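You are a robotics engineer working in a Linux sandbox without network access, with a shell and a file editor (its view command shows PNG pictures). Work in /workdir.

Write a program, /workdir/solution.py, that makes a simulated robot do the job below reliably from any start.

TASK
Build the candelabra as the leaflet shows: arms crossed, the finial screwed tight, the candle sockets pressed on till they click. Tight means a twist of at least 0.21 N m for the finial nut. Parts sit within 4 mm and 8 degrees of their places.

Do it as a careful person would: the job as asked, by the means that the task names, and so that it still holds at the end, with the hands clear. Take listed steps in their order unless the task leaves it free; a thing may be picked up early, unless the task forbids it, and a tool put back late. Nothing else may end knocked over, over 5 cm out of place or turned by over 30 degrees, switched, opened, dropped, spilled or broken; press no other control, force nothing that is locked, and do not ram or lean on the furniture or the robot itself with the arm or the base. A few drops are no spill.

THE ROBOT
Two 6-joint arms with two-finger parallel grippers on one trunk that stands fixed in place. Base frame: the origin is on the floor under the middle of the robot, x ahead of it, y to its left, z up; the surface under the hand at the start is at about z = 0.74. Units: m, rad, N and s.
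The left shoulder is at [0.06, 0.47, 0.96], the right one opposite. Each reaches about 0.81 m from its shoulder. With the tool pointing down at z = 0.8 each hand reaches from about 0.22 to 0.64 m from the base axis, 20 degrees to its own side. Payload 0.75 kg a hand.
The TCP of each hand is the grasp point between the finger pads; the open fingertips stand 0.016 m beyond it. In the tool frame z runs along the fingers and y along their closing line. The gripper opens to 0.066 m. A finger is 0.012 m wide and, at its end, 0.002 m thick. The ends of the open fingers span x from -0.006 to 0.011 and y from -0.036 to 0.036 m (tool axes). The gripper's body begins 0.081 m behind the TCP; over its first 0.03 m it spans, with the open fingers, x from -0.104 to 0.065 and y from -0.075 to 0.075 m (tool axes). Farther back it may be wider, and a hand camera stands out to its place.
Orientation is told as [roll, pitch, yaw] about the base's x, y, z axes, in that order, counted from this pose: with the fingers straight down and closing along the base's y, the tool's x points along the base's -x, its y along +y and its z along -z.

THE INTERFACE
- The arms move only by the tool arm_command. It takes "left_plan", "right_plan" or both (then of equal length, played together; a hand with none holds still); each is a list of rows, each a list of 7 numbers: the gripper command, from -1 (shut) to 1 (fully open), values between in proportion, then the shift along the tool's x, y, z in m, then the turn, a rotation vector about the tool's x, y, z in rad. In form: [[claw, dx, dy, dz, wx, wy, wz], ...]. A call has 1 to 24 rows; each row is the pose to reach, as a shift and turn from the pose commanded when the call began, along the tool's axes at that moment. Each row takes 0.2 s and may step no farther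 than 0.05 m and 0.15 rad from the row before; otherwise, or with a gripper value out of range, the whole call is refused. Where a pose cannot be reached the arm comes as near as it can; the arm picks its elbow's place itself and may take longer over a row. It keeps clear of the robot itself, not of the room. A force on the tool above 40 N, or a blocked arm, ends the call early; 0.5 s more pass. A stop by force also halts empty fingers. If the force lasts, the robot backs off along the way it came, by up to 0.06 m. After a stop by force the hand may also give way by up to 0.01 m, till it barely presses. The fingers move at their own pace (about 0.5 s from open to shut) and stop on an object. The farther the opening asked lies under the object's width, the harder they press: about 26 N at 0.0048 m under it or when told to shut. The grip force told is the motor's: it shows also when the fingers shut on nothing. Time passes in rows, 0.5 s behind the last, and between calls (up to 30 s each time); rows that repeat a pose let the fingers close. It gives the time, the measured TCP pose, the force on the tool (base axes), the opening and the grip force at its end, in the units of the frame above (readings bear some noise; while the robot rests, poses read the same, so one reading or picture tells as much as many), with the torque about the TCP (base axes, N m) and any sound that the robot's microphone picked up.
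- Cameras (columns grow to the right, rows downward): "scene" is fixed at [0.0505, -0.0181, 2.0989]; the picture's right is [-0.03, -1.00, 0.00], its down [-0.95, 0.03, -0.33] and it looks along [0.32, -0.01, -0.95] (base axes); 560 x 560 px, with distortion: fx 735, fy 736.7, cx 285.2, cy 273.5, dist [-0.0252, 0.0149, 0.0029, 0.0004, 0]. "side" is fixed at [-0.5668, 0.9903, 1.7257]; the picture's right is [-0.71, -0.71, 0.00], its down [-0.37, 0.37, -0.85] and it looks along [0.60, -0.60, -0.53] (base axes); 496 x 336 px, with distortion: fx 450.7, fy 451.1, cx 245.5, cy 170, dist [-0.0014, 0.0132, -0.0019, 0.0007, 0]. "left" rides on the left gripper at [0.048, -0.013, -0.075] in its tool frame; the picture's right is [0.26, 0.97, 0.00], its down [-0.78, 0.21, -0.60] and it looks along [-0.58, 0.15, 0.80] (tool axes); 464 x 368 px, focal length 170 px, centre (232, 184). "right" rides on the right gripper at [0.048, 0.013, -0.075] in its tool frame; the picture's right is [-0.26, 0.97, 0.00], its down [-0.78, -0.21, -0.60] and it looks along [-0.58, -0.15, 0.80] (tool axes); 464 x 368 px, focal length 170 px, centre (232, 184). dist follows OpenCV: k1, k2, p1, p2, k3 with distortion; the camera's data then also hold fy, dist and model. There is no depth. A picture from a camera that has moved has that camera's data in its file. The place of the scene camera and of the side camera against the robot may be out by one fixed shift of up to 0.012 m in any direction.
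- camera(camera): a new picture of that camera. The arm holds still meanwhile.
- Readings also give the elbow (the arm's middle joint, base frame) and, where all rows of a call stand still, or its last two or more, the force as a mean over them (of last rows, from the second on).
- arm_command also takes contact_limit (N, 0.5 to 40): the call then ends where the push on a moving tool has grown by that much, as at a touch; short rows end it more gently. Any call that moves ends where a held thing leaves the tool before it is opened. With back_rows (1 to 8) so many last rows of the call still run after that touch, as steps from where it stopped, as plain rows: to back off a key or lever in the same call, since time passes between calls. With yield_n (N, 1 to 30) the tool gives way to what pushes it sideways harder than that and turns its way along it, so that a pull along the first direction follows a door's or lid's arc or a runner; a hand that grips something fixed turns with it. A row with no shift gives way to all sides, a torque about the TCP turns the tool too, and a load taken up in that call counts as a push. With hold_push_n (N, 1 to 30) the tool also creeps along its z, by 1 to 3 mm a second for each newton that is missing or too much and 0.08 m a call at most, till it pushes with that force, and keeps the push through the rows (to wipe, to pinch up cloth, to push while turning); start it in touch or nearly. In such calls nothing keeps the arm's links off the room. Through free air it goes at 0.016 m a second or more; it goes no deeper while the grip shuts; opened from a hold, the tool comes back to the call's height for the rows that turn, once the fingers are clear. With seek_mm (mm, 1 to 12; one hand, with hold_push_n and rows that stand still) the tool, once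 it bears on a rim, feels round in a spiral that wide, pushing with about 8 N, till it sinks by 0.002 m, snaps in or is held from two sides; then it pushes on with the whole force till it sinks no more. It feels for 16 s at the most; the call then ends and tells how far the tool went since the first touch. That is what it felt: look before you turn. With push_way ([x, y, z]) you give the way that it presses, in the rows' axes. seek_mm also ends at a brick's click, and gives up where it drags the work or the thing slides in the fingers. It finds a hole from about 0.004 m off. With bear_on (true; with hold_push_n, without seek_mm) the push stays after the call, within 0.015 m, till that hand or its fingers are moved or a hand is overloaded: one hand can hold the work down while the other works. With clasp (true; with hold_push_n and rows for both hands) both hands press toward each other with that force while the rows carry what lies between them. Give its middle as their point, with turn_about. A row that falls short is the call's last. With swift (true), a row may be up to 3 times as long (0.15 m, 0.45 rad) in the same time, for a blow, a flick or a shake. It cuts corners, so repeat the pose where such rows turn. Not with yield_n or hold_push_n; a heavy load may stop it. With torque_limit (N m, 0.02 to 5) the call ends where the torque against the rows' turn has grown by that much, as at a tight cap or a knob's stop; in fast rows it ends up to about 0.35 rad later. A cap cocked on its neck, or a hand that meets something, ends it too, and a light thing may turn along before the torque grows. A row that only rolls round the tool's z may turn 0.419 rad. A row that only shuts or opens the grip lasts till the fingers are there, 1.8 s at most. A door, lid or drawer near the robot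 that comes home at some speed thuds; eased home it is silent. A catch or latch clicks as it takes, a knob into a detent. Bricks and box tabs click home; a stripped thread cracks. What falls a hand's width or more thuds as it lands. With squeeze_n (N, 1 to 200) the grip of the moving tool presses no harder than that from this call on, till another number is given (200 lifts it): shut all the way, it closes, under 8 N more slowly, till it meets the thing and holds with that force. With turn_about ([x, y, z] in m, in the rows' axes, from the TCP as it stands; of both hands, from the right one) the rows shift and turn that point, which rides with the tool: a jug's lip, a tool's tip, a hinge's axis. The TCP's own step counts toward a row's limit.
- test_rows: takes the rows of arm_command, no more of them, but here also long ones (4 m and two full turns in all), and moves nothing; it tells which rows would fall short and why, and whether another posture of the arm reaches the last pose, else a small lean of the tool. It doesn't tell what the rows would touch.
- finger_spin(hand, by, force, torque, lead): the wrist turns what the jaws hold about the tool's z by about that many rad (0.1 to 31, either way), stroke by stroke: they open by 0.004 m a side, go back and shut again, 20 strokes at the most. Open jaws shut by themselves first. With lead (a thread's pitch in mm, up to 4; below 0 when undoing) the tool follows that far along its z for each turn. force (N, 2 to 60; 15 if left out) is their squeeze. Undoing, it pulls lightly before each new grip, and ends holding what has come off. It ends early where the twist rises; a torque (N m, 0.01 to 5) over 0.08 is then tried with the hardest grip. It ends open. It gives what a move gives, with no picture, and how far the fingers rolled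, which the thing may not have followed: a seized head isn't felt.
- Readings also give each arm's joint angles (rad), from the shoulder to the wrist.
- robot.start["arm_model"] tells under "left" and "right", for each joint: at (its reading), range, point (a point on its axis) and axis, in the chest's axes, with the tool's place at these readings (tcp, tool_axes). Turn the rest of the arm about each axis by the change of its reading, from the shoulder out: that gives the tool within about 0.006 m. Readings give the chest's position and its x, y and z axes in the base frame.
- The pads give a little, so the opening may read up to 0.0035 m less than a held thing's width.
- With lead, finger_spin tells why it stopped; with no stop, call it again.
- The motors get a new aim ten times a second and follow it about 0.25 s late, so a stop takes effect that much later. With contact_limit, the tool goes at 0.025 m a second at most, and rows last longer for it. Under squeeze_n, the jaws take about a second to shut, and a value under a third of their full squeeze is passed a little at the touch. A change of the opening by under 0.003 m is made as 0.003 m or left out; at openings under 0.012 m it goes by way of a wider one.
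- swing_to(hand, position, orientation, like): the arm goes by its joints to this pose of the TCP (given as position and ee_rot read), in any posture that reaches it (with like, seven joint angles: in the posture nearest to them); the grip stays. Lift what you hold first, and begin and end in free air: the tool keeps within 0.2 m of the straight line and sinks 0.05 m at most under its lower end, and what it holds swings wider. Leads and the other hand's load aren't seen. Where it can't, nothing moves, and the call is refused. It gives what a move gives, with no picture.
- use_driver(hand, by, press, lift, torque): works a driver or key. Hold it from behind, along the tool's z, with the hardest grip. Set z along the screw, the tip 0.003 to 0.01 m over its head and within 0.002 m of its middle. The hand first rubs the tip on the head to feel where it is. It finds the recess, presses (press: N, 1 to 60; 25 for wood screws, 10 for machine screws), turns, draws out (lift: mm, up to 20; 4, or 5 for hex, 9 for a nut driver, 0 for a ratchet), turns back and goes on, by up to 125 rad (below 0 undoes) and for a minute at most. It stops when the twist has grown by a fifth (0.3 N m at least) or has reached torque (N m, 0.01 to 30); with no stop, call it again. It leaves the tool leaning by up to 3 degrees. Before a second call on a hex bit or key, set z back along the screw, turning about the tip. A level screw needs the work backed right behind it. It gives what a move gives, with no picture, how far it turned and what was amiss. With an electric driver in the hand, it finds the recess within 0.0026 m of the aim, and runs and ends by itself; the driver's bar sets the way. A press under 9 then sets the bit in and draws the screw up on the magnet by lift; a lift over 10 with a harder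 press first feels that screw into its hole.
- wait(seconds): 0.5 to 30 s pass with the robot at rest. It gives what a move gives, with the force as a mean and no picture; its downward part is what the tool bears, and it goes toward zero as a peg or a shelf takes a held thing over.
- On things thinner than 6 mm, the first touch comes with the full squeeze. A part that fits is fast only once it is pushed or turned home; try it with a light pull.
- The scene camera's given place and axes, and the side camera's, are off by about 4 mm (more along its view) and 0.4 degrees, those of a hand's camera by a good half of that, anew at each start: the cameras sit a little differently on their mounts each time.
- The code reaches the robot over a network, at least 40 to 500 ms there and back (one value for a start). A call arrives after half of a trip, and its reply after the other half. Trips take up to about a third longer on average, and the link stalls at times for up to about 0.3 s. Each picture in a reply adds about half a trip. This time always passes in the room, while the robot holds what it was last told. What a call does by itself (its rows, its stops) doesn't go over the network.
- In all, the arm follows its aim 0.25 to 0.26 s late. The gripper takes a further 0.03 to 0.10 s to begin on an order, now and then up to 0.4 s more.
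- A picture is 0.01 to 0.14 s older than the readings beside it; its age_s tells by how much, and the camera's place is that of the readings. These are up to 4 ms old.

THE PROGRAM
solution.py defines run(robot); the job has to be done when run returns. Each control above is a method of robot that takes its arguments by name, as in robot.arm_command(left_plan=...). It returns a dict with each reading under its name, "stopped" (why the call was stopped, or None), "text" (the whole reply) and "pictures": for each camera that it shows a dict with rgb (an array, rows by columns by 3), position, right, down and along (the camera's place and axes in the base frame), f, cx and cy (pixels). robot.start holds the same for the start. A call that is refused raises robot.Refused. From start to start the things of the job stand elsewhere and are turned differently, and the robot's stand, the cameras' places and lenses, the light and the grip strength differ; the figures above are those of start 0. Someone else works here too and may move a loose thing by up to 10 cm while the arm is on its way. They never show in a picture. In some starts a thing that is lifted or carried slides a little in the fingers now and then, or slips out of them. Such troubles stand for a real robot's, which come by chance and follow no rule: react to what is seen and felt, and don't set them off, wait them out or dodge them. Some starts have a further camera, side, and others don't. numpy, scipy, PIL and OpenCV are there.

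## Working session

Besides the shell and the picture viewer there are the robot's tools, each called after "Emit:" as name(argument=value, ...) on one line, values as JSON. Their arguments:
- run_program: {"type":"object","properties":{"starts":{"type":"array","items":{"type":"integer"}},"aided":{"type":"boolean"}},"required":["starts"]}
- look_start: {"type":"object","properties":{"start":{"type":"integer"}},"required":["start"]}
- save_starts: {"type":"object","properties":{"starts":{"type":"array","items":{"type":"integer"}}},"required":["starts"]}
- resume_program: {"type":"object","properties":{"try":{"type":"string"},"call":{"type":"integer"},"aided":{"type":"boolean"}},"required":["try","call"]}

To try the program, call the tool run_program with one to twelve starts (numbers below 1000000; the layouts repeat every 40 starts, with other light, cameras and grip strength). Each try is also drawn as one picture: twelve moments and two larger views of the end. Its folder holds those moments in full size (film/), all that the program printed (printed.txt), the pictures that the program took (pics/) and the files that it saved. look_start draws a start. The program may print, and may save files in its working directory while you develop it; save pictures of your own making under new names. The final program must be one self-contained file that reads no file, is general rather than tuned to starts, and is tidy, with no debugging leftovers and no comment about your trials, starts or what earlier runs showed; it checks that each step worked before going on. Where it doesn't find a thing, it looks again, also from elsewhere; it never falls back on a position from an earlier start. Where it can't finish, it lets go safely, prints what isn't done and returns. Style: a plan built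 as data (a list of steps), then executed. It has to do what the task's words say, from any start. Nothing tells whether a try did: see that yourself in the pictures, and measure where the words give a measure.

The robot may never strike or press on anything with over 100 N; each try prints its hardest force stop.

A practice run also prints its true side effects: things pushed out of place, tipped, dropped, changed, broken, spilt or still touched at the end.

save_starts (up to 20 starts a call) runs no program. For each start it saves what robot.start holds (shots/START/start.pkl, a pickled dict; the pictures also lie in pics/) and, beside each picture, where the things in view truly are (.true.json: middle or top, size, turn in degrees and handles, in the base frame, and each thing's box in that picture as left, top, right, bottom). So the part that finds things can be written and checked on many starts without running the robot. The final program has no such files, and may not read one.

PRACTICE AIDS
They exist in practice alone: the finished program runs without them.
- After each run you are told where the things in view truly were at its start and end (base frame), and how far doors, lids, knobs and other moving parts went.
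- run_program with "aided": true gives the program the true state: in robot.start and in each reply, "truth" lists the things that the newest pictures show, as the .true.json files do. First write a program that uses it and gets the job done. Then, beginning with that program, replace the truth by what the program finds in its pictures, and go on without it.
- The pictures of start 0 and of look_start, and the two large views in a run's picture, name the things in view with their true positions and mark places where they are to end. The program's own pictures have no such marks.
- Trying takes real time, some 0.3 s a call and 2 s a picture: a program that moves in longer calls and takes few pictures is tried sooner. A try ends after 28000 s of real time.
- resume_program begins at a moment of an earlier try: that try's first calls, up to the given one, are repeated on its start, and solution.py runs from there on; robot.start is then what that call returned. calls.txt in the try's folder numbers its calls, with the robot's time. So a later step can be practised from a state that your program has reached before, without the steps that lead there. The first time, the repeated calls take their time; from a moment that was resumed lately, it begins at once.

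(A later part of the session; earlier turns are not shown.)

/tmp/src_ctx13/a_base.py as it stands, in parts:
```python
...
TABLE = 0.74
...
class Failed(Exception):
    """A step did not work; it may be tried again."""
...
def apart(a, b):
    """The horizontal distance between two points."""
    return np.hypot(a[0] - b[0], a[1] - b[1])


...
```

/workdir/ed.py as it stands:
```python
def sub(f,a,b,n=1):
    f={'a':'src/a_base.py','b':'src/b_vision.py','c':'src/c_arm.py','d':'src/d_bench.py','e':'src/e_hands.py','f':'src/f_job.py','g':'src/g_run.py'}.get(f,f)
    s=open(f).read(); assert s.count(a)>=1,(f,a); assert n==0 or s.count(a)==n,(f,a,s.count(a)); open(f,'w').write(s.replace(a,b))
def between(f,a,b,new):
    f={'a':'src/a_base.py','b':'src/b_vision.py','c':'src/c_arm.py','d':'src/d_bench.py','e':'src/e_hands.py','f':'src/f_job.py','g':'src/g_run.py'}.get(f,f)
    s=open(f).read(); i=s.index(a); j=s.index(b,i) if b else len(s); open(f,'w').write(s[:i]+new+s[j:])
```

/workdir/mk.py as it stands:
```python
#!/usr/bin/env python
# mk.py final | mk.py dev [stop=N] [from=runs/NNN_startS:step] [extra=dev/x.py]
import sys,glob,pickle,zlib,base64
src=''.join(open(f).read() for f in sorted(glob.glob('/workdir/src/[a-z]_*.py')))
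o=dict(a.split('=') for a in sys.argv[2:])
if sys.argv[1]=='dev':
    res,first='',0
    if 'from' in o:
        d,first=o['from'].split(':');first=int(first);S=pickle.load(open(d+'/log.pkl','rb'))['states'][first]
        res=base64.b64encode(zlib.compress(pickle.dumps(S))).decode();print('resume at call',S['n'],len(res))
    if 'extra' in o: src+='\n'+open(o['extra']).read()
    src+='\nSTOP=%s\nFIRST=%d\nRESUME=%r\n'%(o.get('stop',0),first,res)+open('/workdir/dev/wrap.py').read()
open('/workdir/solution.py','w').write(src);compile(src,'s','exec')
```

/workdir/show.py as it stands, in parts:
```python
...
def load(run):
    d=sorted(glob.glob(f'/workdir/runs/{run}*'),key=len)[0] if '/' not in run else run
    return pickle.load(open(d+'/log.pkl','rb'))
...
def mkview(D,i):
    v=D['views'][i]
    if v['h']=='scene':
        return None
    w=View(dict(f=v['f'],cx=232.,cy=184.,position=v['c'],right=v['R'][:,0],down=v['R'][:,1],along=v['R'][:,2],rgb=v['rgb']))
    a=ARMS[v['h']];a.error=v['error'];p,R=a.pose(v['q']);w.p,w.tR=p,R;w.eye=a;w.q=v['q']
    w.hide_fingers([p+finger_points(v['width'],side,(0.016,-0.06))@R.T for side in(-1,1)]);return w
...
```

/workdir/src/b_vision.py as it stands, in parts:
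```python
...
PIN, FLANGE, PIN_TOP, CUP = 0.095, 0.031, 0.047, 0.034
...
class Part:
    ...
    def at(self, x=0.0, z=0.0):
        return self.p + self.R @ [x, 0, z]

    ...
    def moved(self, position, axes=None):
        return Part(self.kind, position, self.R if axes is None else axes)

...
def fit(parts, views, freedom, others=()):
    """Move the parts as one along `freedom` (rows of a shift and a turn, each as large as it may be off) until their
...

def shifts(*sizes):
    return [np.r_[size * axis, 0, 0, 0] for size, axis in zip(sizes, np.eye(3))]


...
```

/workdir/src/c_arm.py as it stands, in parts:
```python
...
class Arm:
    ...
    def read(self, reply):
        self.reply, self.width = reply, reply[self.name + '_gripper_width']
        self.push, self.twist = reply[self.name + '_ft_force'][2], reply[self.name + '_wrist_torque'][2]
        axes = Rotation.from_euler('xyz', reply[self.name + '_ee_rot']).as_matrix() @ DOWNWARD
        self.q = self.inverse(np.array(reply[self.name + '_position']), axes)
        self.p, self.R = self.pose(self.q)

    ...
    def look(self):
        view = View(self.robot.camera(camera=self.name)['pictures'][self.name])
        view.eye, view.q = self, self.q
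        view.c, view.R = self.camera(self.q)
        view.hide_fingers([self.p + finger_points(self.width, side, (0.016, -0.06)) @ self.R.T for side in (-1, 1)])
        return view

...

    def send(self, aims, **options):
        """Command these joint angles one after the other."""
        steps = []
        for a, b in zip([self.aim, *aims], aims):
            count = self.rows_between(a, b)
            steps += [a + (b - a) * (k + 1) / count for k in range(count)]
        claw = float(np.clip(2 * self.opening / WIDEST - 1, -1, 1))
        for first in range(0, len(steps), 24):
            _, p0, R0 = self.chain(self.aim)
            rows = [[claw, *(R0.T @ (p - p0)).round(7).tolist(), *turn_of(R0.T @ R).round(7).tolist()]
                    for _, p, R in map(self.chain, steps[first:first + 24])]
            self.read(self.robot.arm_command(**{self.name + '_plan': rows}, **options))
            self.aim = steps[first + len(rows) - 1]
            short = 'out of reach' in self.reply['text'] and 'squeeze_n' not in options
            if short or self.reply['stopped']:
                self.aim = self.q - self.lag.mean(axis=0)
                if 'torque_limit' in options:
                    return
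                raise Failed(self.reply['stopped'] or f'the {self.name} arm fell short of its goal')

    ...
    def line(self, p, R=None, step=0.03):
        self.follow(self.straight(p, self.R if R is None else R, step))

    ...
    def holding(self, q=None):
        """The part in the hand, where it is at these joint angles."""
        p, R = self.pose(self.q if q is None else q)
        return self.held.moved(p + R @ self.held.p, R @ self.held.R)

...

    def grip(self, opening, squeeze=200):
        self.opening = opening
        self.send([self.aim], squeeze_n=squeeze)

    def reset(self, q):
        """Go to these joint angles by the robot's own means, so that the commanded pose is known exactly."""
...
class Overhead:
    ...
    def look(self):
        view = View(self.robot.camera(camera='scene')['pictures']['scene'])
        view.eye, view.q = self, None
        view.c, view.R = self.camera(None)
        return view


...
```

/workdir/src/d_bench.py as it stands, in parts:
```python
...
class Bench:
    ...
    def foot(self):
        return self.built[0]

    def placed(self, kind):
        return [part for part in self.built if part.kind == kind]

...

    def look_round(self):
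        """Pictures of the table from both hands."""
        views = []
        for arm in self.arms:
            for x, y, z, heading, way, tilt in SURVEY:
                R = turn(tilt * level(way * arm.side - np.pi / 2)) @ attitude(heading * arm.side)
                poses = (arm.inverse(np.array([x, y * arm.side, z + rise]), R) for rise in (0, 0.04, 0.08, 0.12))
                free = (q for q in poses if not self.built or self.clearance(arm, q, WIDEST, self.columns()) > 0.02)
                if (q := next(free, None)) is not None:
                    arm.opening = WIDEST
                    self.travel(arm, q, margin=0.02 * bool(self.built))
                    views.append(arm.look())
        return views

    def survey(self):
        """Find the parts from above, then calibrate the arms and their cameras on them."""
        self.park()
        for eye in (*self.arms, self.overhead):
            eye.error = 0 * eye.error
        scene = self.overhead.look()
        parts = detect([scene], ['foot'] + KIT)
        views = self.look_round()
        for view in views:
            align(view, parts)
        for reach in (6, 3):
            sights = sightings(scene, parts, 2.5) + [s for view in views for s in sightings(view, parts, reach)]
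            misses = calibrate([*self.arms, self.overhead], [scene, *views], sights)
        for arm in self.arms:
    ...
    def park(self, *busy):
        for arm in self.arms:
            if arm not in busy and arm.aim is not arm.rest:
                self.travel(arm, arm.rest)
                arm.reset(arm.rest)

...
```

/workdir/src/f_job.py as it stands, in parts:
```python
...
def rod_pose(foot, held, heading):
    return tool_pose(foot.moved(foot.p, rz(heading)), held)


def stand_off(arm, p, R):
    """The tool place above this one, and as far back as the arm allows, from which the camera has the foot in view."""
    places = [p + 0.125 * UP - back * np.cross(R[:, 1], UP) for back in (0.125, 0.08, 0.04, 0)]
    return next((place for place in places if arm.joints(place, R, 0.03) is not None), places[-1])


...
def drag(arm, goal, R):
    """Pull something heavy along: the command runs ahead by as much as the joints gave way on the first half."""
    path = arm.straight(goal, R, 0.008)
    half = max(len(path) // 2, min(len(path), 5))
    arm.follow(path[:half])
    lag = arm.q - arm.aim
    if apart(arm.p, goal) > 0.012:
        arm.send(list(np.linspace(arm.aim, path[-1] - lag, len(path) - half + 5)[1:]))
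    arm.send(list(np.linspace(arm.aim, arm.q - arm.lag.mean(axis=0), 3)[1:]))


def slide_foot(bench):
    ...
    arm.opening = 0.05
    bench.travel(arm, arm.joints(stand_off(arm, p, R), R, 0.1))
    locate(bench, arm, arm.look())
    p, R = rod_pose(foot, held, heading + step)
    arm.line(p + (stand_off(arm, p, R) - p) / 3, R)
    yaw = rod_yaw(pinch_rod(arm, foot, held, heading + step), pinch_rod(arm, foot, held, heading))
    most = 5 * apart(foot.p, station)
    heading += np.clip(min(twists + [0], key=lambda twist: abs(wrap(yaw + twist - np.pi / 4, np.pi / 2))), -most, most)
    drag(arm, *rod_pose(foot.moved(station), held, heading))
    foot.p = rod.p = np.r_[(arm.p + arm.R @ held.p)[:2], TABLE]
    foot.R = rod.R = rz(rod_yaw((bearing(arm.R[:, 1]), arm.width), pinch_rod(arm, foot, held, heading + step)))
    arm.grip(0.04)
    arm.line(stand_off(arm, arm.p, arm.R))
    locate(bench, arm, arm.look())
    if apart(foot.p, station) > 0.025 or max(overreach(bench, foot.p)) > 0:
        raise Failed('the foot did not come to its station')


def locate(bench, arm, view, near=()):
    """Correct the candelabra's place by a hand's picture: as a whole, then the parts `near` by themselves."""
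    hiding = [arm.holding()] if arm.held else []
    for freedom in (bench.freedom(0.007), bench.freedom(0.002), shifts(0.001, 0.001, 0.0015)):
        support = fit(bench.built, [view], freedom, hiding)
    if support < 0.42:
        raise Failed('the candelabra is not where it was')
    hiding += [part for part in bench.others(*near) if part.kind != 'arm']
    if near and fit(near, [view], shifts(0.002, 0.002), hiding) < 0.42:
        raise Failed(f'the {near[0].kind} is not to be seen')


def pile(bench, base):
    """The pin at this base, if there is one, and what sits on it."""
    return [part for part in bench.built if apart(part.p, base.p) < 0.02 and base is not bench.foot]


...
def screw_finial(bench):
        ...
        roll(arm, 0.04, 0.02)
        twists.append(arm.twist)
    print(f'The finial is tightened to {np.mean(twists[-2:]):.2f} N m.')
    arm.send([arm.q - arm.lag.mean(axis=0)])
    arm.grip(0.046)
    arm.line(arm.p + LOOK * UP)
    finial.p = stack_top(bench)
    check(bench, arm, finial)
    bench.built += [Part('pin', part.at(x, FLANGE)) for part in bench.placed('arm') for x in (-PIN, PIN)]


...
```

View /workdir/v/m.png

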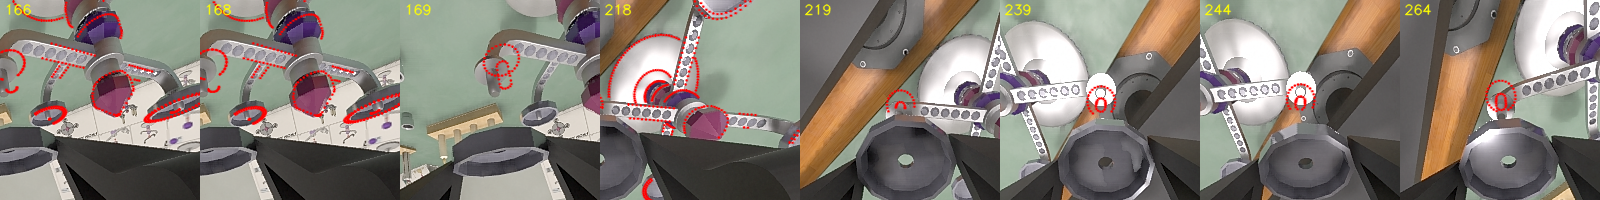

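```bash
cd /workdir; cat > t51.py <<'E'
import sys
sys.argv=sys.argv[:1]
exec(open('show.py').read().split("if __name__")[0])
import glob
rows=[]
for d in sorted(glob.glob('runs/06[89]_*')+glob.glob('runs/070_*')):
    D=pickle.load(open(d+'/log.pkl','rb'))
    for i,f in enumerate(D['fits']):
        if f['by']=='locate' and f['before'][0][0]=='pin':
            if f['support']<0.7:
                v=mkview(D,f['view']);others=[Part(*p) for p in f['others']]
                parts=[Part(*p) for p in f['before']]
                fit(parts,[v],shifts(.007,.007),others);s=fit(parts,[v],shifts(.002,.002),others)
                print(d[5:],i,len(parts),'%.2f'%f['support'],((f['after'][0][1]-f['before'][0][1])*1e3).round(1)[:2],'wide %.2f'%s,((parts[0].p-f['before'][0][1])*1e3).round(1)[:2])
            rows.append((f['support'],np.linalg.norm(f['after'][0][1]-f['before'][0][1])))
r=np.array(rows);print(len(r),np.percentile(r[:,0],[1,5,25,50]),np.percentile(r[:,1],[50,90,99])*1e3)
E
python t51.py | awk '{print}' | tail -70
```

```text
068_start146 318 4 0.69 [-0.1 -0.1] wide 0.70 [-0.1 -0.1]
068_start147 168 1 0.66 [0.7 0.1] wide 0.67 [0.7 0.2]
068_start147 180 1 0.66 [-0.3 -0.3] wide 0.63 [-0.4 -0.3]
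068_start147 288 4 0.66 [-0.  0.] wide 0.66 [-0.  0.]
068_start147 308 3 0.69 [-0.1 -0.5] wide 0.69 [-0.1 -0.5]
068_start147 312 4 0.67 [ 0. -0.] wide 0.69 [ 0. -0.]
068_start147 324 4 0.66 [-0.1 -0.1] wide 0.66 [-0.1 -0.1]
068_start202 165 1 0.62 [-0.3  0. ] wide 0.62 [-0.3  0. ]
068_start202 273 4 0.64 [0.1 0.2] wide 0.63 [0.2 0.3]
069_start143 186 1 0.63 [-0.2 -0. ] wide 0.65 [-0.2  0. ]
069_start143 294 4 0.69 [ 0.4 -0.1] wide 0.67 [ 0.4 -0.1]
069_start148 193 1 0.65 [0.  0.2] wide 0.68 [0.  0.2]
069_start148 197 2 0.69 [ 0.1 -0. ] wide 0.68 [ 0.1 -0. ]
069_start148 205 1 0.67 [0.  0.1] wide 0.67 [0.1 0.1]
069_start148 209 2 0.63 [-0.1  0.3] wide 0.62 [-0.1  0.3]
069_start148 217 1 0.62 [-0.2 -0.2] wide 0.68 [-0.3 -0.4]
069_start148 347 4 0.66 [-0.  -0.1] wide 0.65 [ 0.  -0.1]
069_start148 359 4 0.66 [-0.3  0. ] wide 0.64 [-0.3  0. ]
069_start150 146 1 0.70 [-0.  -0.4] wide 0.70 [-0.  -0.5]
069_start150 284 3 0.70 [-0.1 -0.1] wide 0.71 [-0.1 -0.1]
069_start150 288 4 0.57 [-0.3 -0.5] wide 0.57 [-0.3 -0.5]
069_start150 300 4 0.63 [ 0.4 -0.2] wide 0.63 [ 0.4 -0.2]
069_start151 192 2 0.64 [-0.2  0. ] wide 0.64 [-0.2  0. ]
069_start151 253 2 0.57 [-1.9 -2.3] wide 0.58 [-1.9 -2.3]
069_start151 320 4 0.65 [0.4 1. ] wide 0.66 [0.7 1.8]
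069_start151 332 4 0.69 [-0.1 -0.1] wide 0.69 [-0.1 -0.2]
069_start152 149 1 0.67 [1.2 0.1] wide 0.67 [1.3 0.1]
069_start152 287 4 0.66 [-0.5 -0.7] wide 0.64 [-0.5 -0.8]
069_start152 299 4 0.58 [ 0.5 -0.3] wide 0.56 [ 0.5 -0.4]
069_start153 165 1 0.69 [-0.1 -0.9] wide 0.76 [-0.3  0.2]
069_start153 201 1 0.67 [-0.1  0.1] wide 0.67 [-0.1  0.1]
069_start154 259 4 0.60 [0.1 1.1] wide 0.60 [0.1 1.1]
069_start154 271 4 0.66 [-0.1 -0. ] wide 0.66 [-0.1 -0. ]
069_start208 311 4 0.68 [0.3 0.2] wide 0.69 [0.3 0.2]
070_start158 152 1 0.68 [1.8 0.9] wide 0.66 [2.1 1. ]
070_start158 296 4 0.67 [ 0.1 -0. ] wide 0.67 [ 0.1 -0. ]
070_start158 308 4 0.62 [-0.1 -0.2] wide 0.65 [-0.1 -0.2]
070_start159 209 1 0.58 [0.8 0.2] wide 0.60 [0.9 0.2]
070_start159 360 4 0.66 [-0. -0.] wide 0.64 [-0.1  0. ]
070_start159 368 3 0.65 [ 0.1 -0.2] wide 0.64 [ 0.1 -0.2]
070_start159 372 4 0.62 [ 0.1 -0.9] wide 0.62 [ 0. -1.]
070_start160 133 1 0.65 [-0.1  0.1] wide 0.67 [-0.1 -0. ]
070_start160 169 1 0.31 [-2.6  1.4] wide 0.84 [ 0.5 -8. ]
070_start160 189 1 0.51 [-1.9  1.8] wide 0.59 [-2.1  4.3]
070_start160 194 1 0.49 [0.1 0.9] wide 0.50 [0.1 0.9]
070_start160 199 1 0.45 [0.2 0.9] wide 0.44 [0.1 1.7]
070_start160 219 1 0.36 [1.1 2.1] wide 0.95 [ 5.5 -4.8]
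070_start160 239 1 0.51 [-1.2  0.3] wide 0.98 [ 3.5 -6.7]
070_start160 244 1 0.41 [ 0.6 -0.2] wide 0.96 [ 5.  -6.8]
070_start160 264 1 0.50 [2.  0.4] wide 0.86 [ 5.1 -6.7]
070_start160 269 1 0.46 [-0.3  1.1] wide 0.95 [ 2.7 -7.3]
070_start160 274 1 0.55 [ 0.7 -0.6] wide 0.56 [ 0.7 -0.7]
070_start160 279 1 0.45 [ 1.1 -2.4] wide 0.84 [ 2.8 -8. ]
070_start160 283 2 0.60 [ 1.8 -3.9] wide 0.77 [ 3.2 -6.4]
070_start160 368 4 0.64 [0.1 0.1] wide 0.66 [0.1 0.1]
070_start160 380 4 0.59 [ 0.2 -0. ] wide 0.58 [ 0.2 -0.1]
070_start160 392 4 0.64 [ 0.3 -0. ] wide 0.66 [0.2 0. ]
070_start163 312 4 0.70 [-0.1 -0.3] wide 0.70 [-0.1 -0.3]
070_start164 188 1 0.67 [-0.1  0.2] wide 0.67 [-0.1  0.3]
070_start164 302 3 0.63 [ 0.3 -0.1] wide 0.63 [ 0.3 -0.1]
070_start164 306 4 0.69 [ 0.  -0.1] wide 0.69 [ 0.  -0.1]
070_start164 314 3 0.50 [-0.2 -0.6] wide 0.50 [-0.2 -0.6]
070_start165 154 1 0.65 [1.3 0.6] wide 0.65 [1.4 0.6]
070_start165 166 1 0.67 [ 0.5 -0.4] wide 0.67 [ 0.5 -0.4]
070_start165 246 3 0.60 [-0. -0.] wide 0.60 [-0. -0.]
070_start165 250 4 0.69 [0.  0.2] wide 0.69 [0.  0.1]
070_start166 253 4 0.68 [0. 0.] wide 0.67 [0. 0.]
070_start166 266 4 0.62 [-0.4 -0.4] wide 0.62 [-0.4 -0.4]
070_start166 278 4 0.61 [ 0.7 -0.3] wide 0.60 [ 0.8 -0.3]
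909 [0.5066 0.6619 0.7776 0.8431] [0.1385 0.5058 2.8449]
```

```bash
cd /workdir; cat > t52.py <<'E'
import sys
sys.argv=sys.argv[:1]
exec(open('show.py').read().split("if __name__")[0])
import glob
for d in sorted(glob.glob('runs/06[89]_*')+glob.glob('runs/070_*')):
    D=pickle.load(open(d+'/log.pkl','rb'));out=[]
    for k in (15,23,27):
        B=[Part(*p) for p in D['states'][k]['built']]
        ends=[(a,x) for a in B if a.kind=='arm' for x in(-PIN,PIN)]
        out.append(' '.join('%4.1f,%4.1f'%tuple(((p.p-a.at(x,FLANGE))@a.R)[:2]*1e3*np.sign(x)) for p,(a,x) in zip([p for p in B if p.kind=='pin'],ends)))
    print(d[5:],' | '.join(out[::2]))
E
python t52.py
```

```text
068_start140 -0.1, 0.0  1.2, 2.2 -0.2, 0.3  0.1, 0.1 |  0.0, 0.4  1.3, 2.2  1.5, 1.3 -0.2, 1.6
068_start141 -0.0,-0.2 -0.1,-0.1 -0.3,-0.2 -0.0,-0.1 | -0.2,-0.1 -0.4, 0.0  0.5, 0.3 -0.4, 0.2
068_start142 -0.1, 0.1 -0.3,-0.1 -0.1,-0.4 -0.0,-0.1 | -0.9, 0.2 -0.6, 0.4 -0.5,-0.8 -0.0,-0.3
068_start143  0.2,-1.7 -0.1,-0.1 -0.2, 0.1  0.3,-0.8 |  1.2, 2.2 -0.5,-0.4 -0.4,-0.1  0.8,-1.3
068_start144 -0.2,-0.0 -0.1,-0.0 -0.0,-0.2 -1.0, 2.9 | -0.5,-0.5 -0.2, 0.0 -0.2,-0.6 -0.9, 1.9
068_start145 -0.2, 0.2 -0.4, 0.1 -1.5,-2.1 -0.1, 0.0 | -0.4, 0.7 -1.4, 2.4 -1.1,-0.1  1.0, 2.4
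068_start146 -1.0,-1.7 -0.3,-0.2 -0.7,-1.0 -0.0, 0.0 | -1.3,-0.5 -1.3, 0.2 -1.1,-1.2 -0.2,-0.2
068_start147  0.2,-0.1 -0.1,-0.9 -0.9,-1.5 -0.3,-0.2 |  0.3, 0.0 -0.3,-0.9 -0.6,-1.7 -1.1,-1.4
068_start202 -0.0,-0.0 -0.2, 0.2  0.1,-0.0  0.2,-0.3 | -0.1, 0.7 -0.4, 0.8  0.2,-0.2 -0.2,-0.1
068_start208 -0.1, 0.1 -0.2, 0.2 -0.2, 0.0  0.0,-0.3 | -0.3, 0.4 -0.3, 0.6 -0.5, 0.3 -0.3, 0.1
069_start143 -0.3,-0.1 -0.2, 0.1  0.0,-0.4 -0.8,-0.3 | -0.2,-0.5 -0.3, 0.2 -0.2, 0.0 -0.4,-0.7
069_start145 -0.1,-0.1 -0.0,-0.0 -0.3, 0.5 -0.7, 0.9 | -0.6,-0.1  0.2, 0.1 -1.0, 0.5 -0.0, 0.9
069_start148  0.3,-0.1  0.2,-0.4  1.5, 0.7  0.1, 0.1 | -0.5, 1.1  0.4,-0.1 -0.8, 0.9  0.1,-0.0
069_start149 -0.5, 0.3 -0.1,-0.3 -0.9, 1.1 -0.1, 0.0 | -0.3,-0.0 -0.4,-0.3 -0.5,-1.6 -0.2,-0.1
069_start150 -0.3,-0.6  0.2, 0.1 -0.5, 0.2 -0.0, 0.0 | -1.8, 2.2 -0.0,-0.1 -1.1, 0.3  0.2,-0.2
069_start151  0.1, 0.2 -0.1,-0.0  1.3, 0.3  0.5, 0.5 | -0.1, 0.1  0.0, 0.1  0.6,-0.3  0.2, 0.6
069_start152 -0.8,-1.1  0.1, 0.1  0.1, 0.1 -0.0,-0.3 | -1.2,-0.3 -0.0,-0.5  0.1, 0.2 -0.6,-0.2
069_start153 -0.0,-0.2 -0.6,-0.6 -0.2,-0.0 -0.2, 0.3 | -0.7, 2.1 -0.4,-0.3 -0.4, 0.2 -0.4, 0.0
069_start154  0.0, 0.1  0.3,-0.2  0.0,-0.0 -1.6,-1.2 | -0.3, 0.4  0.7,-1.0  0.1, 0.1 -1.8,-0.3
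069_start208 -0.6,-0.1 -0.2, 0.2 -0.2,-0.2 -0.1,-0.2 | -0.8,-0.1 -0.1, 0.4 -0.4, 0.1 -0.1,-0.1
070_start155  0.1, 0.1 -0.2, 0.2  0.1,-0.3 -0.2,-0.1 |  0.3, 0.2 -0.1, 0.6 -0.1,-0.4 -0.1,-1.1
070_start156 -0.3, 0.0  0.2, 0.8 -0.1,-0.1  0.3, 0.2 | -0.5, 0.7  0.3, 0.7 -0.3, 0.1 -0.8, 0.8
070_start157  0.1,-0.1  0.1,-0.1  0.0,-0.3 -0.1, 0.0 | -0.1, 0.1  0.2,-0.2  0.3,-0.3 -0.1,-0.3
070_start158 -0.8, 1.4  1.7,-0.6  0.4,-1.3  0.2, 0.5 | -1.0, 1.2  1.5,-0.3 -0.1,-0.7  0.4, 0.5
070_start159 -0.0,-0.1  0.2,-0.2 -0.4,-0.6 -0.4,-0.0 | -0.0,-0.5  0.0,-0.3 -0.6,-0.3  0.5,-0.1
070_start160 -1.3,-0.4  0.1,-0.4 -0.0, 0.1 -2.3,-0.3 | -1.9,-0.9  0.5,-0.0 -2.1,-0.2 -2.1, 0.1
070_start161 -0.2, 0.2 -0.2, 0.1 -0.3,-0.4  0.2, 0.2 |  0.1,-0.0 -0.2, 0.2 -0.8,-0.7  0.1, 0.7
070_start162 -0.0,-0.3 -0.1, 0.0  0.1, 0.1  0.8, 0.0 | -0.6,-0.3 -0.2, 0.8  0.0, 0.2 -0.2,-0.3
070_start163  0.1,-0.1  0.0, 0.4 -0.2, 0.1 -0.0, 0.2 | -0.8,-0.1  0.1, 0.6 -0.6,-1.5  0.0, 1.0
070_start164 -0.1,-0.3 -0.1, 0.2 -0.1,-0.0 -0.3,-0.2 |  0.3, 0.4  0.0, 0.4 -0.3, 0.1 -0.1,-0.5
070_start165  0.8, 2.3 -2.5,-3.3  0.1, 0.6 -0.3,-0.3 |  0.6, 2.2 -2.1,-1.7 -2.5, 1.9 -0.3,-0.2
070_start166 -0.2, 0.2  0.1,-0.3  0.1,-0.0 -1.0, 0.0 | -0.2, 0.9  0.8,-1.0  0.0, 0.7 -1.1, 0.1
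```

```bash
cd /workdir; python - <<'E'
from ed import *
sub('f','''def locate(bench, arm, view, near=()):
    """Correct the candelabra's place by a hand's picture: as a whole, then the parts `near` by themselves."""
    hiding = [arm.holding()] if arm.held else []
''','''def locate(bench, arm, view, near=()):
    """Correct the candelabra's place by a hand's picture: as a whole, then the parts `near` by themselves."""
    bench.true_up()
    hiding = [arm.holding()] if arm.held else []
''')
sub('f','''    if near and fit(near, [view], shifts(0.002, 0.002), hiding) < 0.42:
        raise Failed(f'the {near[0].kind} is not to be seen')


def pile(bench, base):
    """The pin at this base, if there is one, and what sits on it."""
    return [part for part in bench.built if apart(part.p, base.p) < 0.02 and base is not bench.foot]
''','''    if near and fit_about(near, view, hiding) < 0.42:
        raise Failed(f'the {near[0].kind} is not to be seen')
''')
s=open('src/f_job.py').read().replace('pile(bench, ','bench.pile(');open('src/f_job.py','w').write(s)
sub('f',"""    bench.built += [Part('pin', part.at(x, FLANGE)) for part in bench.placed('arm') for x in (-PIN, PIN)]
""","""    bench.built += [Part('pin', end) for end in bench.arm_ends()]
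""")
sub('d','''    def look_round(self):
''','''    def arm_ends(self):
        return [bar.at(x, FLANGE) for bar in self.placed('arm') for x in (-PIN, PIN)]

    def pile(self, base):
        """The pin at this base, if there is one, and what sits on it."""
        return [part for part in self.built if apart(part.p, base.p) < 0.02 and base is not self.foot]

    def true_up(self):
        """Set each pin, with what sits on it, back on the end of its arm."""
        for pin, end in zip(self.placed('pin'), self.arm_ends()):
            shift = end - pin.p
            for part in self.pile(pin):
                part.p = part.p + shift

    def look_round(self):
''')
sub('d','''        self.park()
        scene = self.overhead.look()
        if not self.find_foot''','''        self.park()
        self.true_up()
        scene = self.overhead.look()
        if not self.find_foot''')
sub('b','''def shifts(*sizes):
''','''def fit_about(parts, view, others):
    """Fit the parts close to their place and, where that is doubtful, farther round it; gives the support."""
    twins = [part.moved(part.p) for part in parts]
    support = fit(parts, [view], shifts(0.002, 0.002), others)
    if support > 0.7:
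        return support
    fit(twins, [view], shifts(0.007, 0.007), others)
    rival = fit(twins, [view], shifts(0.002, 0.002), others)
    if rival < support + 0.1:
        return support
    for part, twin in zip(parts, twins):
        part.p = twin.p
    return rival


def shifts(*sizes):
''')
E
grep -n "pile" src/*.py | cut -c1-150; python show.py 070_start157 calls 104 116; python show.py 070_start159 calls 156 196
```

```text
src/d_bench.py:176:    def pile(self, base):
src/d_bench.py:184:            for part in self.pile(pin):
src/f_job.py:202:        locate(bench, arm, view, bench.pile(place.base))
src/f_job.py:236:        check(bench, arm, bench.built[-1], bench.pile(place.base))
src/f_job.py:380:    pin = max((pin for pin in bench.placed('pin') if all(part.kind != kind for part in bench.pile(pin))),
src/f_job.py:405:    check(bench, arm, socket, bench.pile(socket))
104 l settle [0.4115 0.1006 0.7996] hd 4.2 lag [-2 33  2 -4 -2 -1] F [0.6, -2.3, -2.3] M [0.02, -0.01, 0.04] w 0.0341 0.1
105 l settle [0.41   0.1008 0.8008] hd 4.3 lag [ 2 34  2 -8 -3  4] F [0.6, -0.9, -3.2] M [-0.06, -0.01, -0.04] w 0.0341 0.1
106 l grip [0.4098 0.0999 0.8021] hd 3.9 lag [ 0 32  1 -4 -1  8] F [2.1, -2.8, -0.1] M [0.05, -0.11, -0.09] w 0.0081 30.0
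107 l grip [0.4099 0.0999 0.8022] hd 3.8 lag [ 1 31  3 -2 -3  7] F [1.4, -1.6, -2.3] M [0.03, -0.05, 0.05] w 0.0341 0.1
108 l follow [0.4104 0.0956 0.8021] hd 30.0 lag [ 1  6 11 -5 -5  5] F [-1.0, 3.3, 1.2] M [-0.02, -0.03, -0.06] w 0.0341 0.1
109 l settle [0.4101 0.0981 0.8006] hd 30.1 lag [-5 32 -1 -9 -4  1] F [0.9, -3.1, -0.9] M [-0.09, 0.02, 0.03] w 0.0341 0.0
110 l settle [0.4113 0.1003 0.8004] hd 30.0 lag [-4 34  5 -7 -4  1] F [2.0, -3.2, -1.8] M [-0.03, 0.03, 0.0] w 0.0341 0.1
111 l settle [0.4134 0.0987 0.8039] hd 30.1 lag [-2 32 17 -7 -4  3] F [0.4, -0.6, -1.3] M [-0.03, 0.01, 0.02] w 0.0341 0.1
112 l grip [0.4132 0.0994 0.8042] hd 30.1 lag [-2 31 17 -9  0  6] F [0.7, -0.5, -2.2] M [0.14, -0.09, -0.06] w 0.0104 30.2
113 l follow [0.3911 0.0831 0.8041] hd 16.3 lag [ 72  28   3   0  16 -13] F [6.7, 5.1, 0.8] M [-0.06, -0.16, 0.06] w 0.0078 30.2
114 l drag [0.3208 0.0208 0.8043] hd -5.0 lag [ 0 16 10  0  0  0] F [8.1, 2.2, 3.7] M [0.08, -0.2, 0.28] w 0.0078 30.1
116 l grip [0.3055 0.0151 0.8009] hd -7.2 lag [-29  16  19  -9 -11  13] F [3.5, 3.6, 0.4] M [0.08, -0.05, 0.12] w 0.02 2.8
156 l grip [0.4988 0.1815 0.8448] hd 36.0 lag [-3  5 14 -7  1  0] F [-1.1, 1.2, 0.8] M [-0.02, 0.02, 0.01] w 0.0342 0.0
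157 l follow [0.5328 0.2074 0.8032] hd 36.1 lag [ 0  3 16 -8  2  0] F [-3.0, 3.1, 1.3] M [0.06, 0.02, 0.04] w 0.0342 0.0
158 l grip [0.5332 0.2074 0.8034] hd 36.0 lag [-1  4 16 -3  2  0] F [-5.6, 3.5, 3.7] M [0.0, 0.06, -0.06] w 0.011 33.4
159 l grip [0.5337 0.2069 0.8031] hd 36.0 lag [-1  6 12 -4  3  1] F [-2.9, 2.0, 0.9] M [0.0, 0.02, -0.02] w 0.0338 0.2
160 l follow [0.5304 0.2093 0.7999] hd 10.3 lag [-6 36 -2 -2 12 -7] F [2.9, -2.2, -2.8] M [0.05, 0.01, 0.13] w 0.0338 0.0
161 l settle [0.5309 0.2095 0.8019] hd 9.8 lag [ -4  35  -1 -10  10   9] F [2.5, -2.0, -3.5] M [0.1, -0.02, 0.06] w 0.0338 0.0
162 l grip [0.531  0.2084 0.8024] hd 9.1 lag [-4 32  5 11  0 -5] F [4.5, -3.4, 0.3] M [0.14, -0.05, -0.04] w 0.0099 33.5
163 l follow [0.4491 0.1421 0.8023] hd -3.2 lag [ 72  32   0   8  14 -13] F [9.2, 3.2, 0.2] M [0.05, 0.1, 0.11] w 0.008 33.0
164 l drag [0.3013 0.0192 0.8025] hd -25.9 lag [ 0 16 10  0  0  0] F [1.6, 5.7, -0.7] M [0.0, -0.25, 0.13] w 0.008 33.0
166 l grip [0.2966 0.0151 0.8031] hd -26.6 lag [-11  18   6   0  -1   1] F [1.3, 5.4, -0.9] M [0.03, -0.05, 0.01] w 0.0194 1.8
167 l follow [0.2951 0.0159 0.8074] hd -26.9 lag [-12  44   0   3  -8  -1] F [3.4, 1.3, -5.7] M [-0.01, 0.07, -0.05] w 0.0194 1.3
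170 l follow [0.0445 0.7233 1.0549] hd -267.1 lag [-4 13  1  3 -4 -3] F [0.0, 1.9, 0.8] M [0.13, 0.07, -0.01] w 0.0186 0.1
174 l follow [0.5045 0.2705 0.9253] hd -124.6 lag [ 4 12  9  9  1  1] F [-5.1, 0.6, -0.2] M [0.03, -0.05, 0.08] w 0.0498 0.1
176 l follow [0.4567 0.1982 0.8438] hd -124.4 lag [ 3  5 -2  8  4 -2] F [0.7, -0.5, 0.7] M [-0.01, 0.09, -0.05] w 0.0498 0.0
177 l grip [0.4561 0.1986 0.8414] hd -124.4 lag [ 3  9 -1  8  3 -2] F [-2.5, 0.1, 1.4] M [0.0, -0.05, 0.04] w 0.0338 0.0
178 l follow [0.4331 0.165  0.8011] hd -124.2 lag [ 5  6  0 10  5 -7] F [0.8, 0.1, 0.2] M [0.01, 0.09, -0.06] w 0.0338 0.0
179 l grip [0.4333 0.1645 0.8009] hd -124.6 lag [ 6  6  2  3  2 11] F [1.1, 0.4, 3.9] M [0.09, 0.0, -0.23] w 0.0084 32.8
180 l grip [0.4322 0.1641 0.8001] hd -124.1 lag [4 6 5 3 0 0] F [-0.1, 0.1, 0.7] M [-0.05, 0.05, -0.01] w 0.0342 0.1
181 l follow [0.4346 0.1624 0.7999] hd -150.2 lag [ 2  9 14  2 -5 -3] F [-4.6, 1.6, 0.6] M [-0.04, -0.08, 0.08] w 0.0342 0.0
182 l settle [0.4312 0.1639 0.7974] hd -150.3 lag [-4 35  7  9 -3  0] F [5.0, -3.1, -1.3] M [0.05, 0.06, -0.06] w 0.0342 0.0
183 l settle [0.4332 0.1613 0.8009] hd -150.0 lag [-5 36 24  5 -9  1] F [0.9, -0.7, -1.8] M [0.07, 0.0, -0.01] w 0.0342 0.1
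184 l grip [0.4338 0.1617 0.8014] hd -149.7 lag [-5 36 20  7 -5 -7] F [0.4, -0.2, -0.9] M [-0.05, 0.18, 0.07] w 0.0099 33.1
185 l follow [0.4042 0.1253 0.8012] hd -145.9 lag [89 27 -6 32  5  3] F [10.1, 10.1, 3.9] M [0.14, 0.08, -0.16] w 0.008 33.4
186 l drag [0.2851 0.0185 0.8009] hd -153.0 lag [28 22  5 32 -1 -3] F [2.4, 0.4, -4.9] M [0.04, -0.16, 0.05] w 0.008 33.4
187 l drag [0.2808 0.0166 0.8009] hd -153.4 lag [-8 16 13 -3 -1  1] F [-2.0, 1.2, -0.4] M [-0.17, 0.11, 0.15] w 0.008 33.0
188 l grip [0.2855 0.0194 0.8005] hd -153.0 lag [ 1 16 13  1  0  0] F [-0.8, 0.6, -0.9] M [-0.03, 0.0, -0.01] w 0.0338 0.1
189 l follow [0.2785 0.0181 0.7994] hd -124.6 lag [ 0 35 -4 13  5 -2] F [2.3, -2.3, -2.8] M [0.03, 0.07, -0.09] w 0.0338 0.1
190 l settle [0.279  0.0183 0.8011] hd -123.9 lag [-4 34 -1 10 -1 -1] F [1.7, -2.3, -2.7] M [0.02, 0.03, -0.06] w 0.0338 0.1
191 l grip [0.2802 0.0183 0.8015] hd -123.7 lag [-2 34 -1  7 -2  2] F [0.4, -2.2, 0.6] M [0.0, -0.11, 0.03] w 0.0103 33.3
192 l grip [0.2792 0.0186 0.8015] hd -123.6 lag [-2 33  4 -1  0  5] F [1.7, -2.9, -2.9] M [0.06, 0.01, -0.09] w 0.0403 0.0
193 l follow [0.351  0.1223 0.9266] hd -123.4 lag [-2 31 14 -1 -7  3] F [1.2, -1.1, -2.0] M [-0.07, -0.04, 0.06] w 0.0403 0.1
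196 l grip [0.3511 0.1227 0.9273] hd -123.4 lag [-1 29 15 -1 -7  4] F [0.1, 0.1, -1.7] M [-0.06, -0.06, 0.08] w 0.0513 0.0
```

```bash
cd /workdir; python - <<'E'
from ed import *
sub('f','''    drag(arm, *rod_pose(foot.moved(station), held, heading))
    foot.p = rod.p = np.r_[(arm.p + arm.R @ held.p)[:2], TABLE]
''','''    try:
        drag(arm, *rod_pose(foot.moved(station), held, heading))
    finally:
        foot.p = rod.p = np.r_[(arm.p + arm.R @ held.p)[:2], TABLE]
''')
E
./mk.py dev; awk -F'[][ ]' '$2>=114 && $2<=150' runs/070_start157/printed_full.txt | cut -c1-130; python show.py 070_start157 calls 116 122;  awk -F'[][ ]' '$2>=60 && $2<=72' runs/070_start158/printed_full.txt | cut -c1-130; python show.py 070_start158 calls 62 73; awk -F'[][ ]' '$2>=85 && $2<=106' runs/070_start163/printed_full.txt | cut -c1-130
```

```text
[114 220s]   ! arm_command ["left hand out of reach, approached as far as the arm can: row 16 (row 16: the arm would meet the robo
[114 220s] Could not bring the foot within reach of both hands: the left arm fell short of its goal.
[122 235s]    fit 11 find_foot foot sup 0.11 d [-3.8 -2.7  0. ] [0. 0. 0.]
[122 235s]    fit 12 find_foot foot sup 0.55 d [-0.3  0.3  0. ] [0. 0. 0.]
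[122 235s]   scan [('foot', 321, 20, 0.6), ('rack', 476, -129, 0.94), ('arm', 569, 237, 0.92), ('arm', 395, 369, 0.91), ('purp', 4
[122 235s] == step 1 bring the foot within reach of both hands real 226
[144 278s] == step 2 clear the table round the foot real 254
[144 278s] == step 3 thread the first purple bead real 255
[144 278s]   pick purple bead [0.4366 0.2234] left cost 0.02 lean 0.00 -> [0.3187 0.0199 0.8387]
[146 282s]    fit 39 confirm purple bead sup 0.88 d [ 1. -1.  0.] [0. 0. 0.]
116 l grip [0.3055 0.0151 0.8009] hd -7.2 lag [-29  16  19  -9 -11  13] F [3.5, 3.6, 0.4] M [0.08, -0.05, 0.12] w 0.02 2.8
117 l follow [0.2809 0.005  0.8135] hd -10.6 lag [-76  22  12  -8 -18  12] F [0.6, -3.4, -1.9] M [0.0, -0.02, 0.01] w 0.019 0.0
120 l follow [0.0428 0.7258 1.0539] hd -269.9 lag [-2 15  3  3 -6 -1] F [0.4, 1.7, 0.6] M [0.05, 0.06, -0.01] w 0.019 0.0
[63 164s]    fit 2 confirm ring sup 0.97 d [-2.9 -1.9  0. ] [0. 0. 0.]
[71 172s] Could not bring the foot within reach of both hands: the fingers did not close on the ring.
62 r follow [ 0.285  -0.0527  0.8102] hd -79.8 lag [2 5 9 1 2 1] F [-1.4, -2.2, 0.6] M [-0.06, -0.01, -0.02] w 0.0661 0.0
64 r follow [ 0.2844 -0.0532  0.8015] hd -80.2 lag [ 2  3 -2  2  5  0] F [-0.4, 0.7, 0.9] M [-0.1, 0.02, 0.0] w 0.0661 0.0
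65 r follow [ 0.2834 -0.0553  0.7901] hd -80.1 lag [-2  4  1  2  0  1] F [0.0, 0.5, 1.6] M [-0.09, 0.06, 0.03] w 0.0661 0.1
66 r follow [ 0.2829 -0.0557  0.7806] hd -79.9 lag [ 5  5 -3 -6  2  4] F [0.8, 1.1, 0.9] M [-0.09, -0.01, -0.01] w 0.0661 0.0
67 r follow [ 0.2813 -0.0586  0.7693] hd -79.9 lag [ 5  4  3 -5 -2  4] F [-0.2, 1.9, 0.4] M [-0.09, 0.04, -0.01] w 0.0661 0.0
68 r follow [ 0.2828 -0.0563  0.7591] hd -80.2 lag [ 4  5 13 -4  1  7] F [-1.7, -3.5, 1.5] M [-0.09, 0.01, -0.01] w 0.0661 0.0
69 r settle [ 0.2827 -0.056   0.7591] hd -79.9 lag [ 5  5 -5 -2 -1  1] F [0.6, 0.8, 9.9] M [0.01, 0.38, 0.12] w 0.0661 0.0
70 r follow [ 0.2818 -0.0584  0.759 ] hd -80.3 lag [ 4 29  2 -1 -4  6] F [1.5, 5.6, -0.6] M [-0.01, 0.07, -0.1] w 0.0657 0.1
71 r grip [ 0.282  -0.0588  0.7591] hd -80.3 lag [ 4 28  3 -1 -5  6] F [0.6, 2.2, -0.8] M [0.1, -0.02, 0.0] w 0.0 24.9
73 r grip [ 0.2822 -0.0589  0.759 ] hd -80.3 lag [ 3 28  3 -1 -5  5] F [0.0, 1.8, -1.9] M [0.06, -0.01, -0.01] w 0.011 0.1
[86 182s]    fit 4 confirm ring sup 0.99 d [0.  0.5 0. ] [0. 0. 0.]
[86 182s]   pick socket [0.369  0.0362] left cost 0.00 lean 0.00 -> [0.465 0.28  0.74 ]
[88 186s]    fit 5 confirm socket sup 0.90 d [0.2 0.1 0. ] [0. 0. 0.]
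[99 198s]    fit 6 gauge socket sup 0.08 d [-5.4 -0.   0.7] [0.  0.5 0. ]
[99 198s]    fit 7 gauge socket sup 0.47 d [13.3  0.3 -6.8] [-0.  -8.7 -0.1]
[99 198s]    fit 8 gauge socket sup 0.47 d [12.2  0.  -3. ] [-0.  -2.7 -0. ]
[99 198s]    fit 9 gauge socket sup 0.44 d [ 9.5 -0.2 -6.2] [-0.  -0.5 -0. ]
[99 198s]    fit 10 gauge socket sup 0.33 d [ 9.5 -0.3 -3.3] [-0.  -9.4 -0.1]
[99 198s]    fit 11 gauge socket sup 0.56 d [ 6.6  0.4 -3.8] [0.  1.5 0. ]
[99 198s]    fit 12 gauge socket sup 0.13 d [-8.2  0.2 -5.3] [0.  7.2 0. ]
[99 198s]    fit 13 gauge socket sup 0.38 d [15.2  0.3 -6.3] [ -0.  -11.7  -0.1]
[99 198s]    fit 14 gauge socket sup 0.20 d [ 6.7  0.  -6.4] [0.  4.8 0. ]
[99 198s]    fit 15 gauge socket sup 0.20 d [-1.6  0.1  0.5] [0.  5.1 0. ]
[99 198s] Could not bring the foot within reach of both hands: the socket has swung in the fingers.
[105 214s]   ! arm_command ['heard: thud', 'stopped in row 12 (left hand): the held thing left the tool; the commanded pose is now
[105 214s] Could not bring the foot within reach of both hands: stopped in row 12 (left hand): the held thing left the tool; the c
```

```bash
cd /workdir; python - <<'E'
from ed import *
sub('c','''    def send(self, aims, **options):
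        """Command these joint angles one after the other."""
''','''    def send(self, aims, lenient=False, **options):
        """Command these joint angles one after the other; unless lenient, it is a failure to fall short of them."""
''')
sub('c','''            short = 'out of reach' in self.reply['text'] and 'squeeze_n' not in options
            if short or self.reply['stopped']:
''','''            if self.reply['stopped'] or 'out of reach' in self.reply['text'] and not lenient:
''')
sub('c','''    def grip(self, opening, squeeze=200):
        self.opening = opening
        self.send([self.aim], squeeze_n=squeeze)
''','''    def grip(self, opening):
        self.opening = opening
        self.send([self.aim], lenient=True, squeeze_n=200)
''')
sub('f','''        arm.send(list(np.linspace(arm.aim, path[-1] - lag, len(path) - half + 5)[1:]))
    arm.send(list(np.linspace(arm.aim, arm.q - arm.lag.mean(axis=0), 3)[1:]))
''','''        arm.send(list(np.linspace(arm.aim, path[-1] - lag, len(path) - half + 5)[1:]), lenient=True)
    arm.send(list(np.linspace(arm.aim, arm.q - arm.lag.mean(axis=0), 3)[1:]), lenient=True)
''')
sub('f','''    arm.line(stand_off(arm, arm.p, arm.R))
    locate(bench, arm, arm.look())
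''','''    arm.line(stand_off(arm, arm.p, arm.R))
    arm.reset(arm.aim)
    locate(bench, arm, arm.look())
''')
E
grep -n "\.grip(" src/*.py | grep -v "grip([a-z0-9_.]*)\|grip(min" ; grep -n "scan \[" runs/070_start158/printed_full.txt | grep -o "('ring[^)]*)" | head -8 | tr '\n' ' '; ./mk.py dev; grep -n "def send" dev/*.py
```

```text
('ring', 400, -370, 0.83) ('ring', 406, -88, 0.82) ('ring', 285, -57, 0.74) ('ring', 262, -279, 0.72) ('ring', 400, -370, 0.83) ('ring', 406, -88, 0.82) ('ring', 262, -279, 0.72) ('ring', 343, -110, 0.0) dev/core0.py:40:    def send(s,qs,claws=None,**kw):
dev/drop2.py:9:def send0(self, aims, **kw):
dev/wrap.py:45:def send(self, aims, **kw):
```

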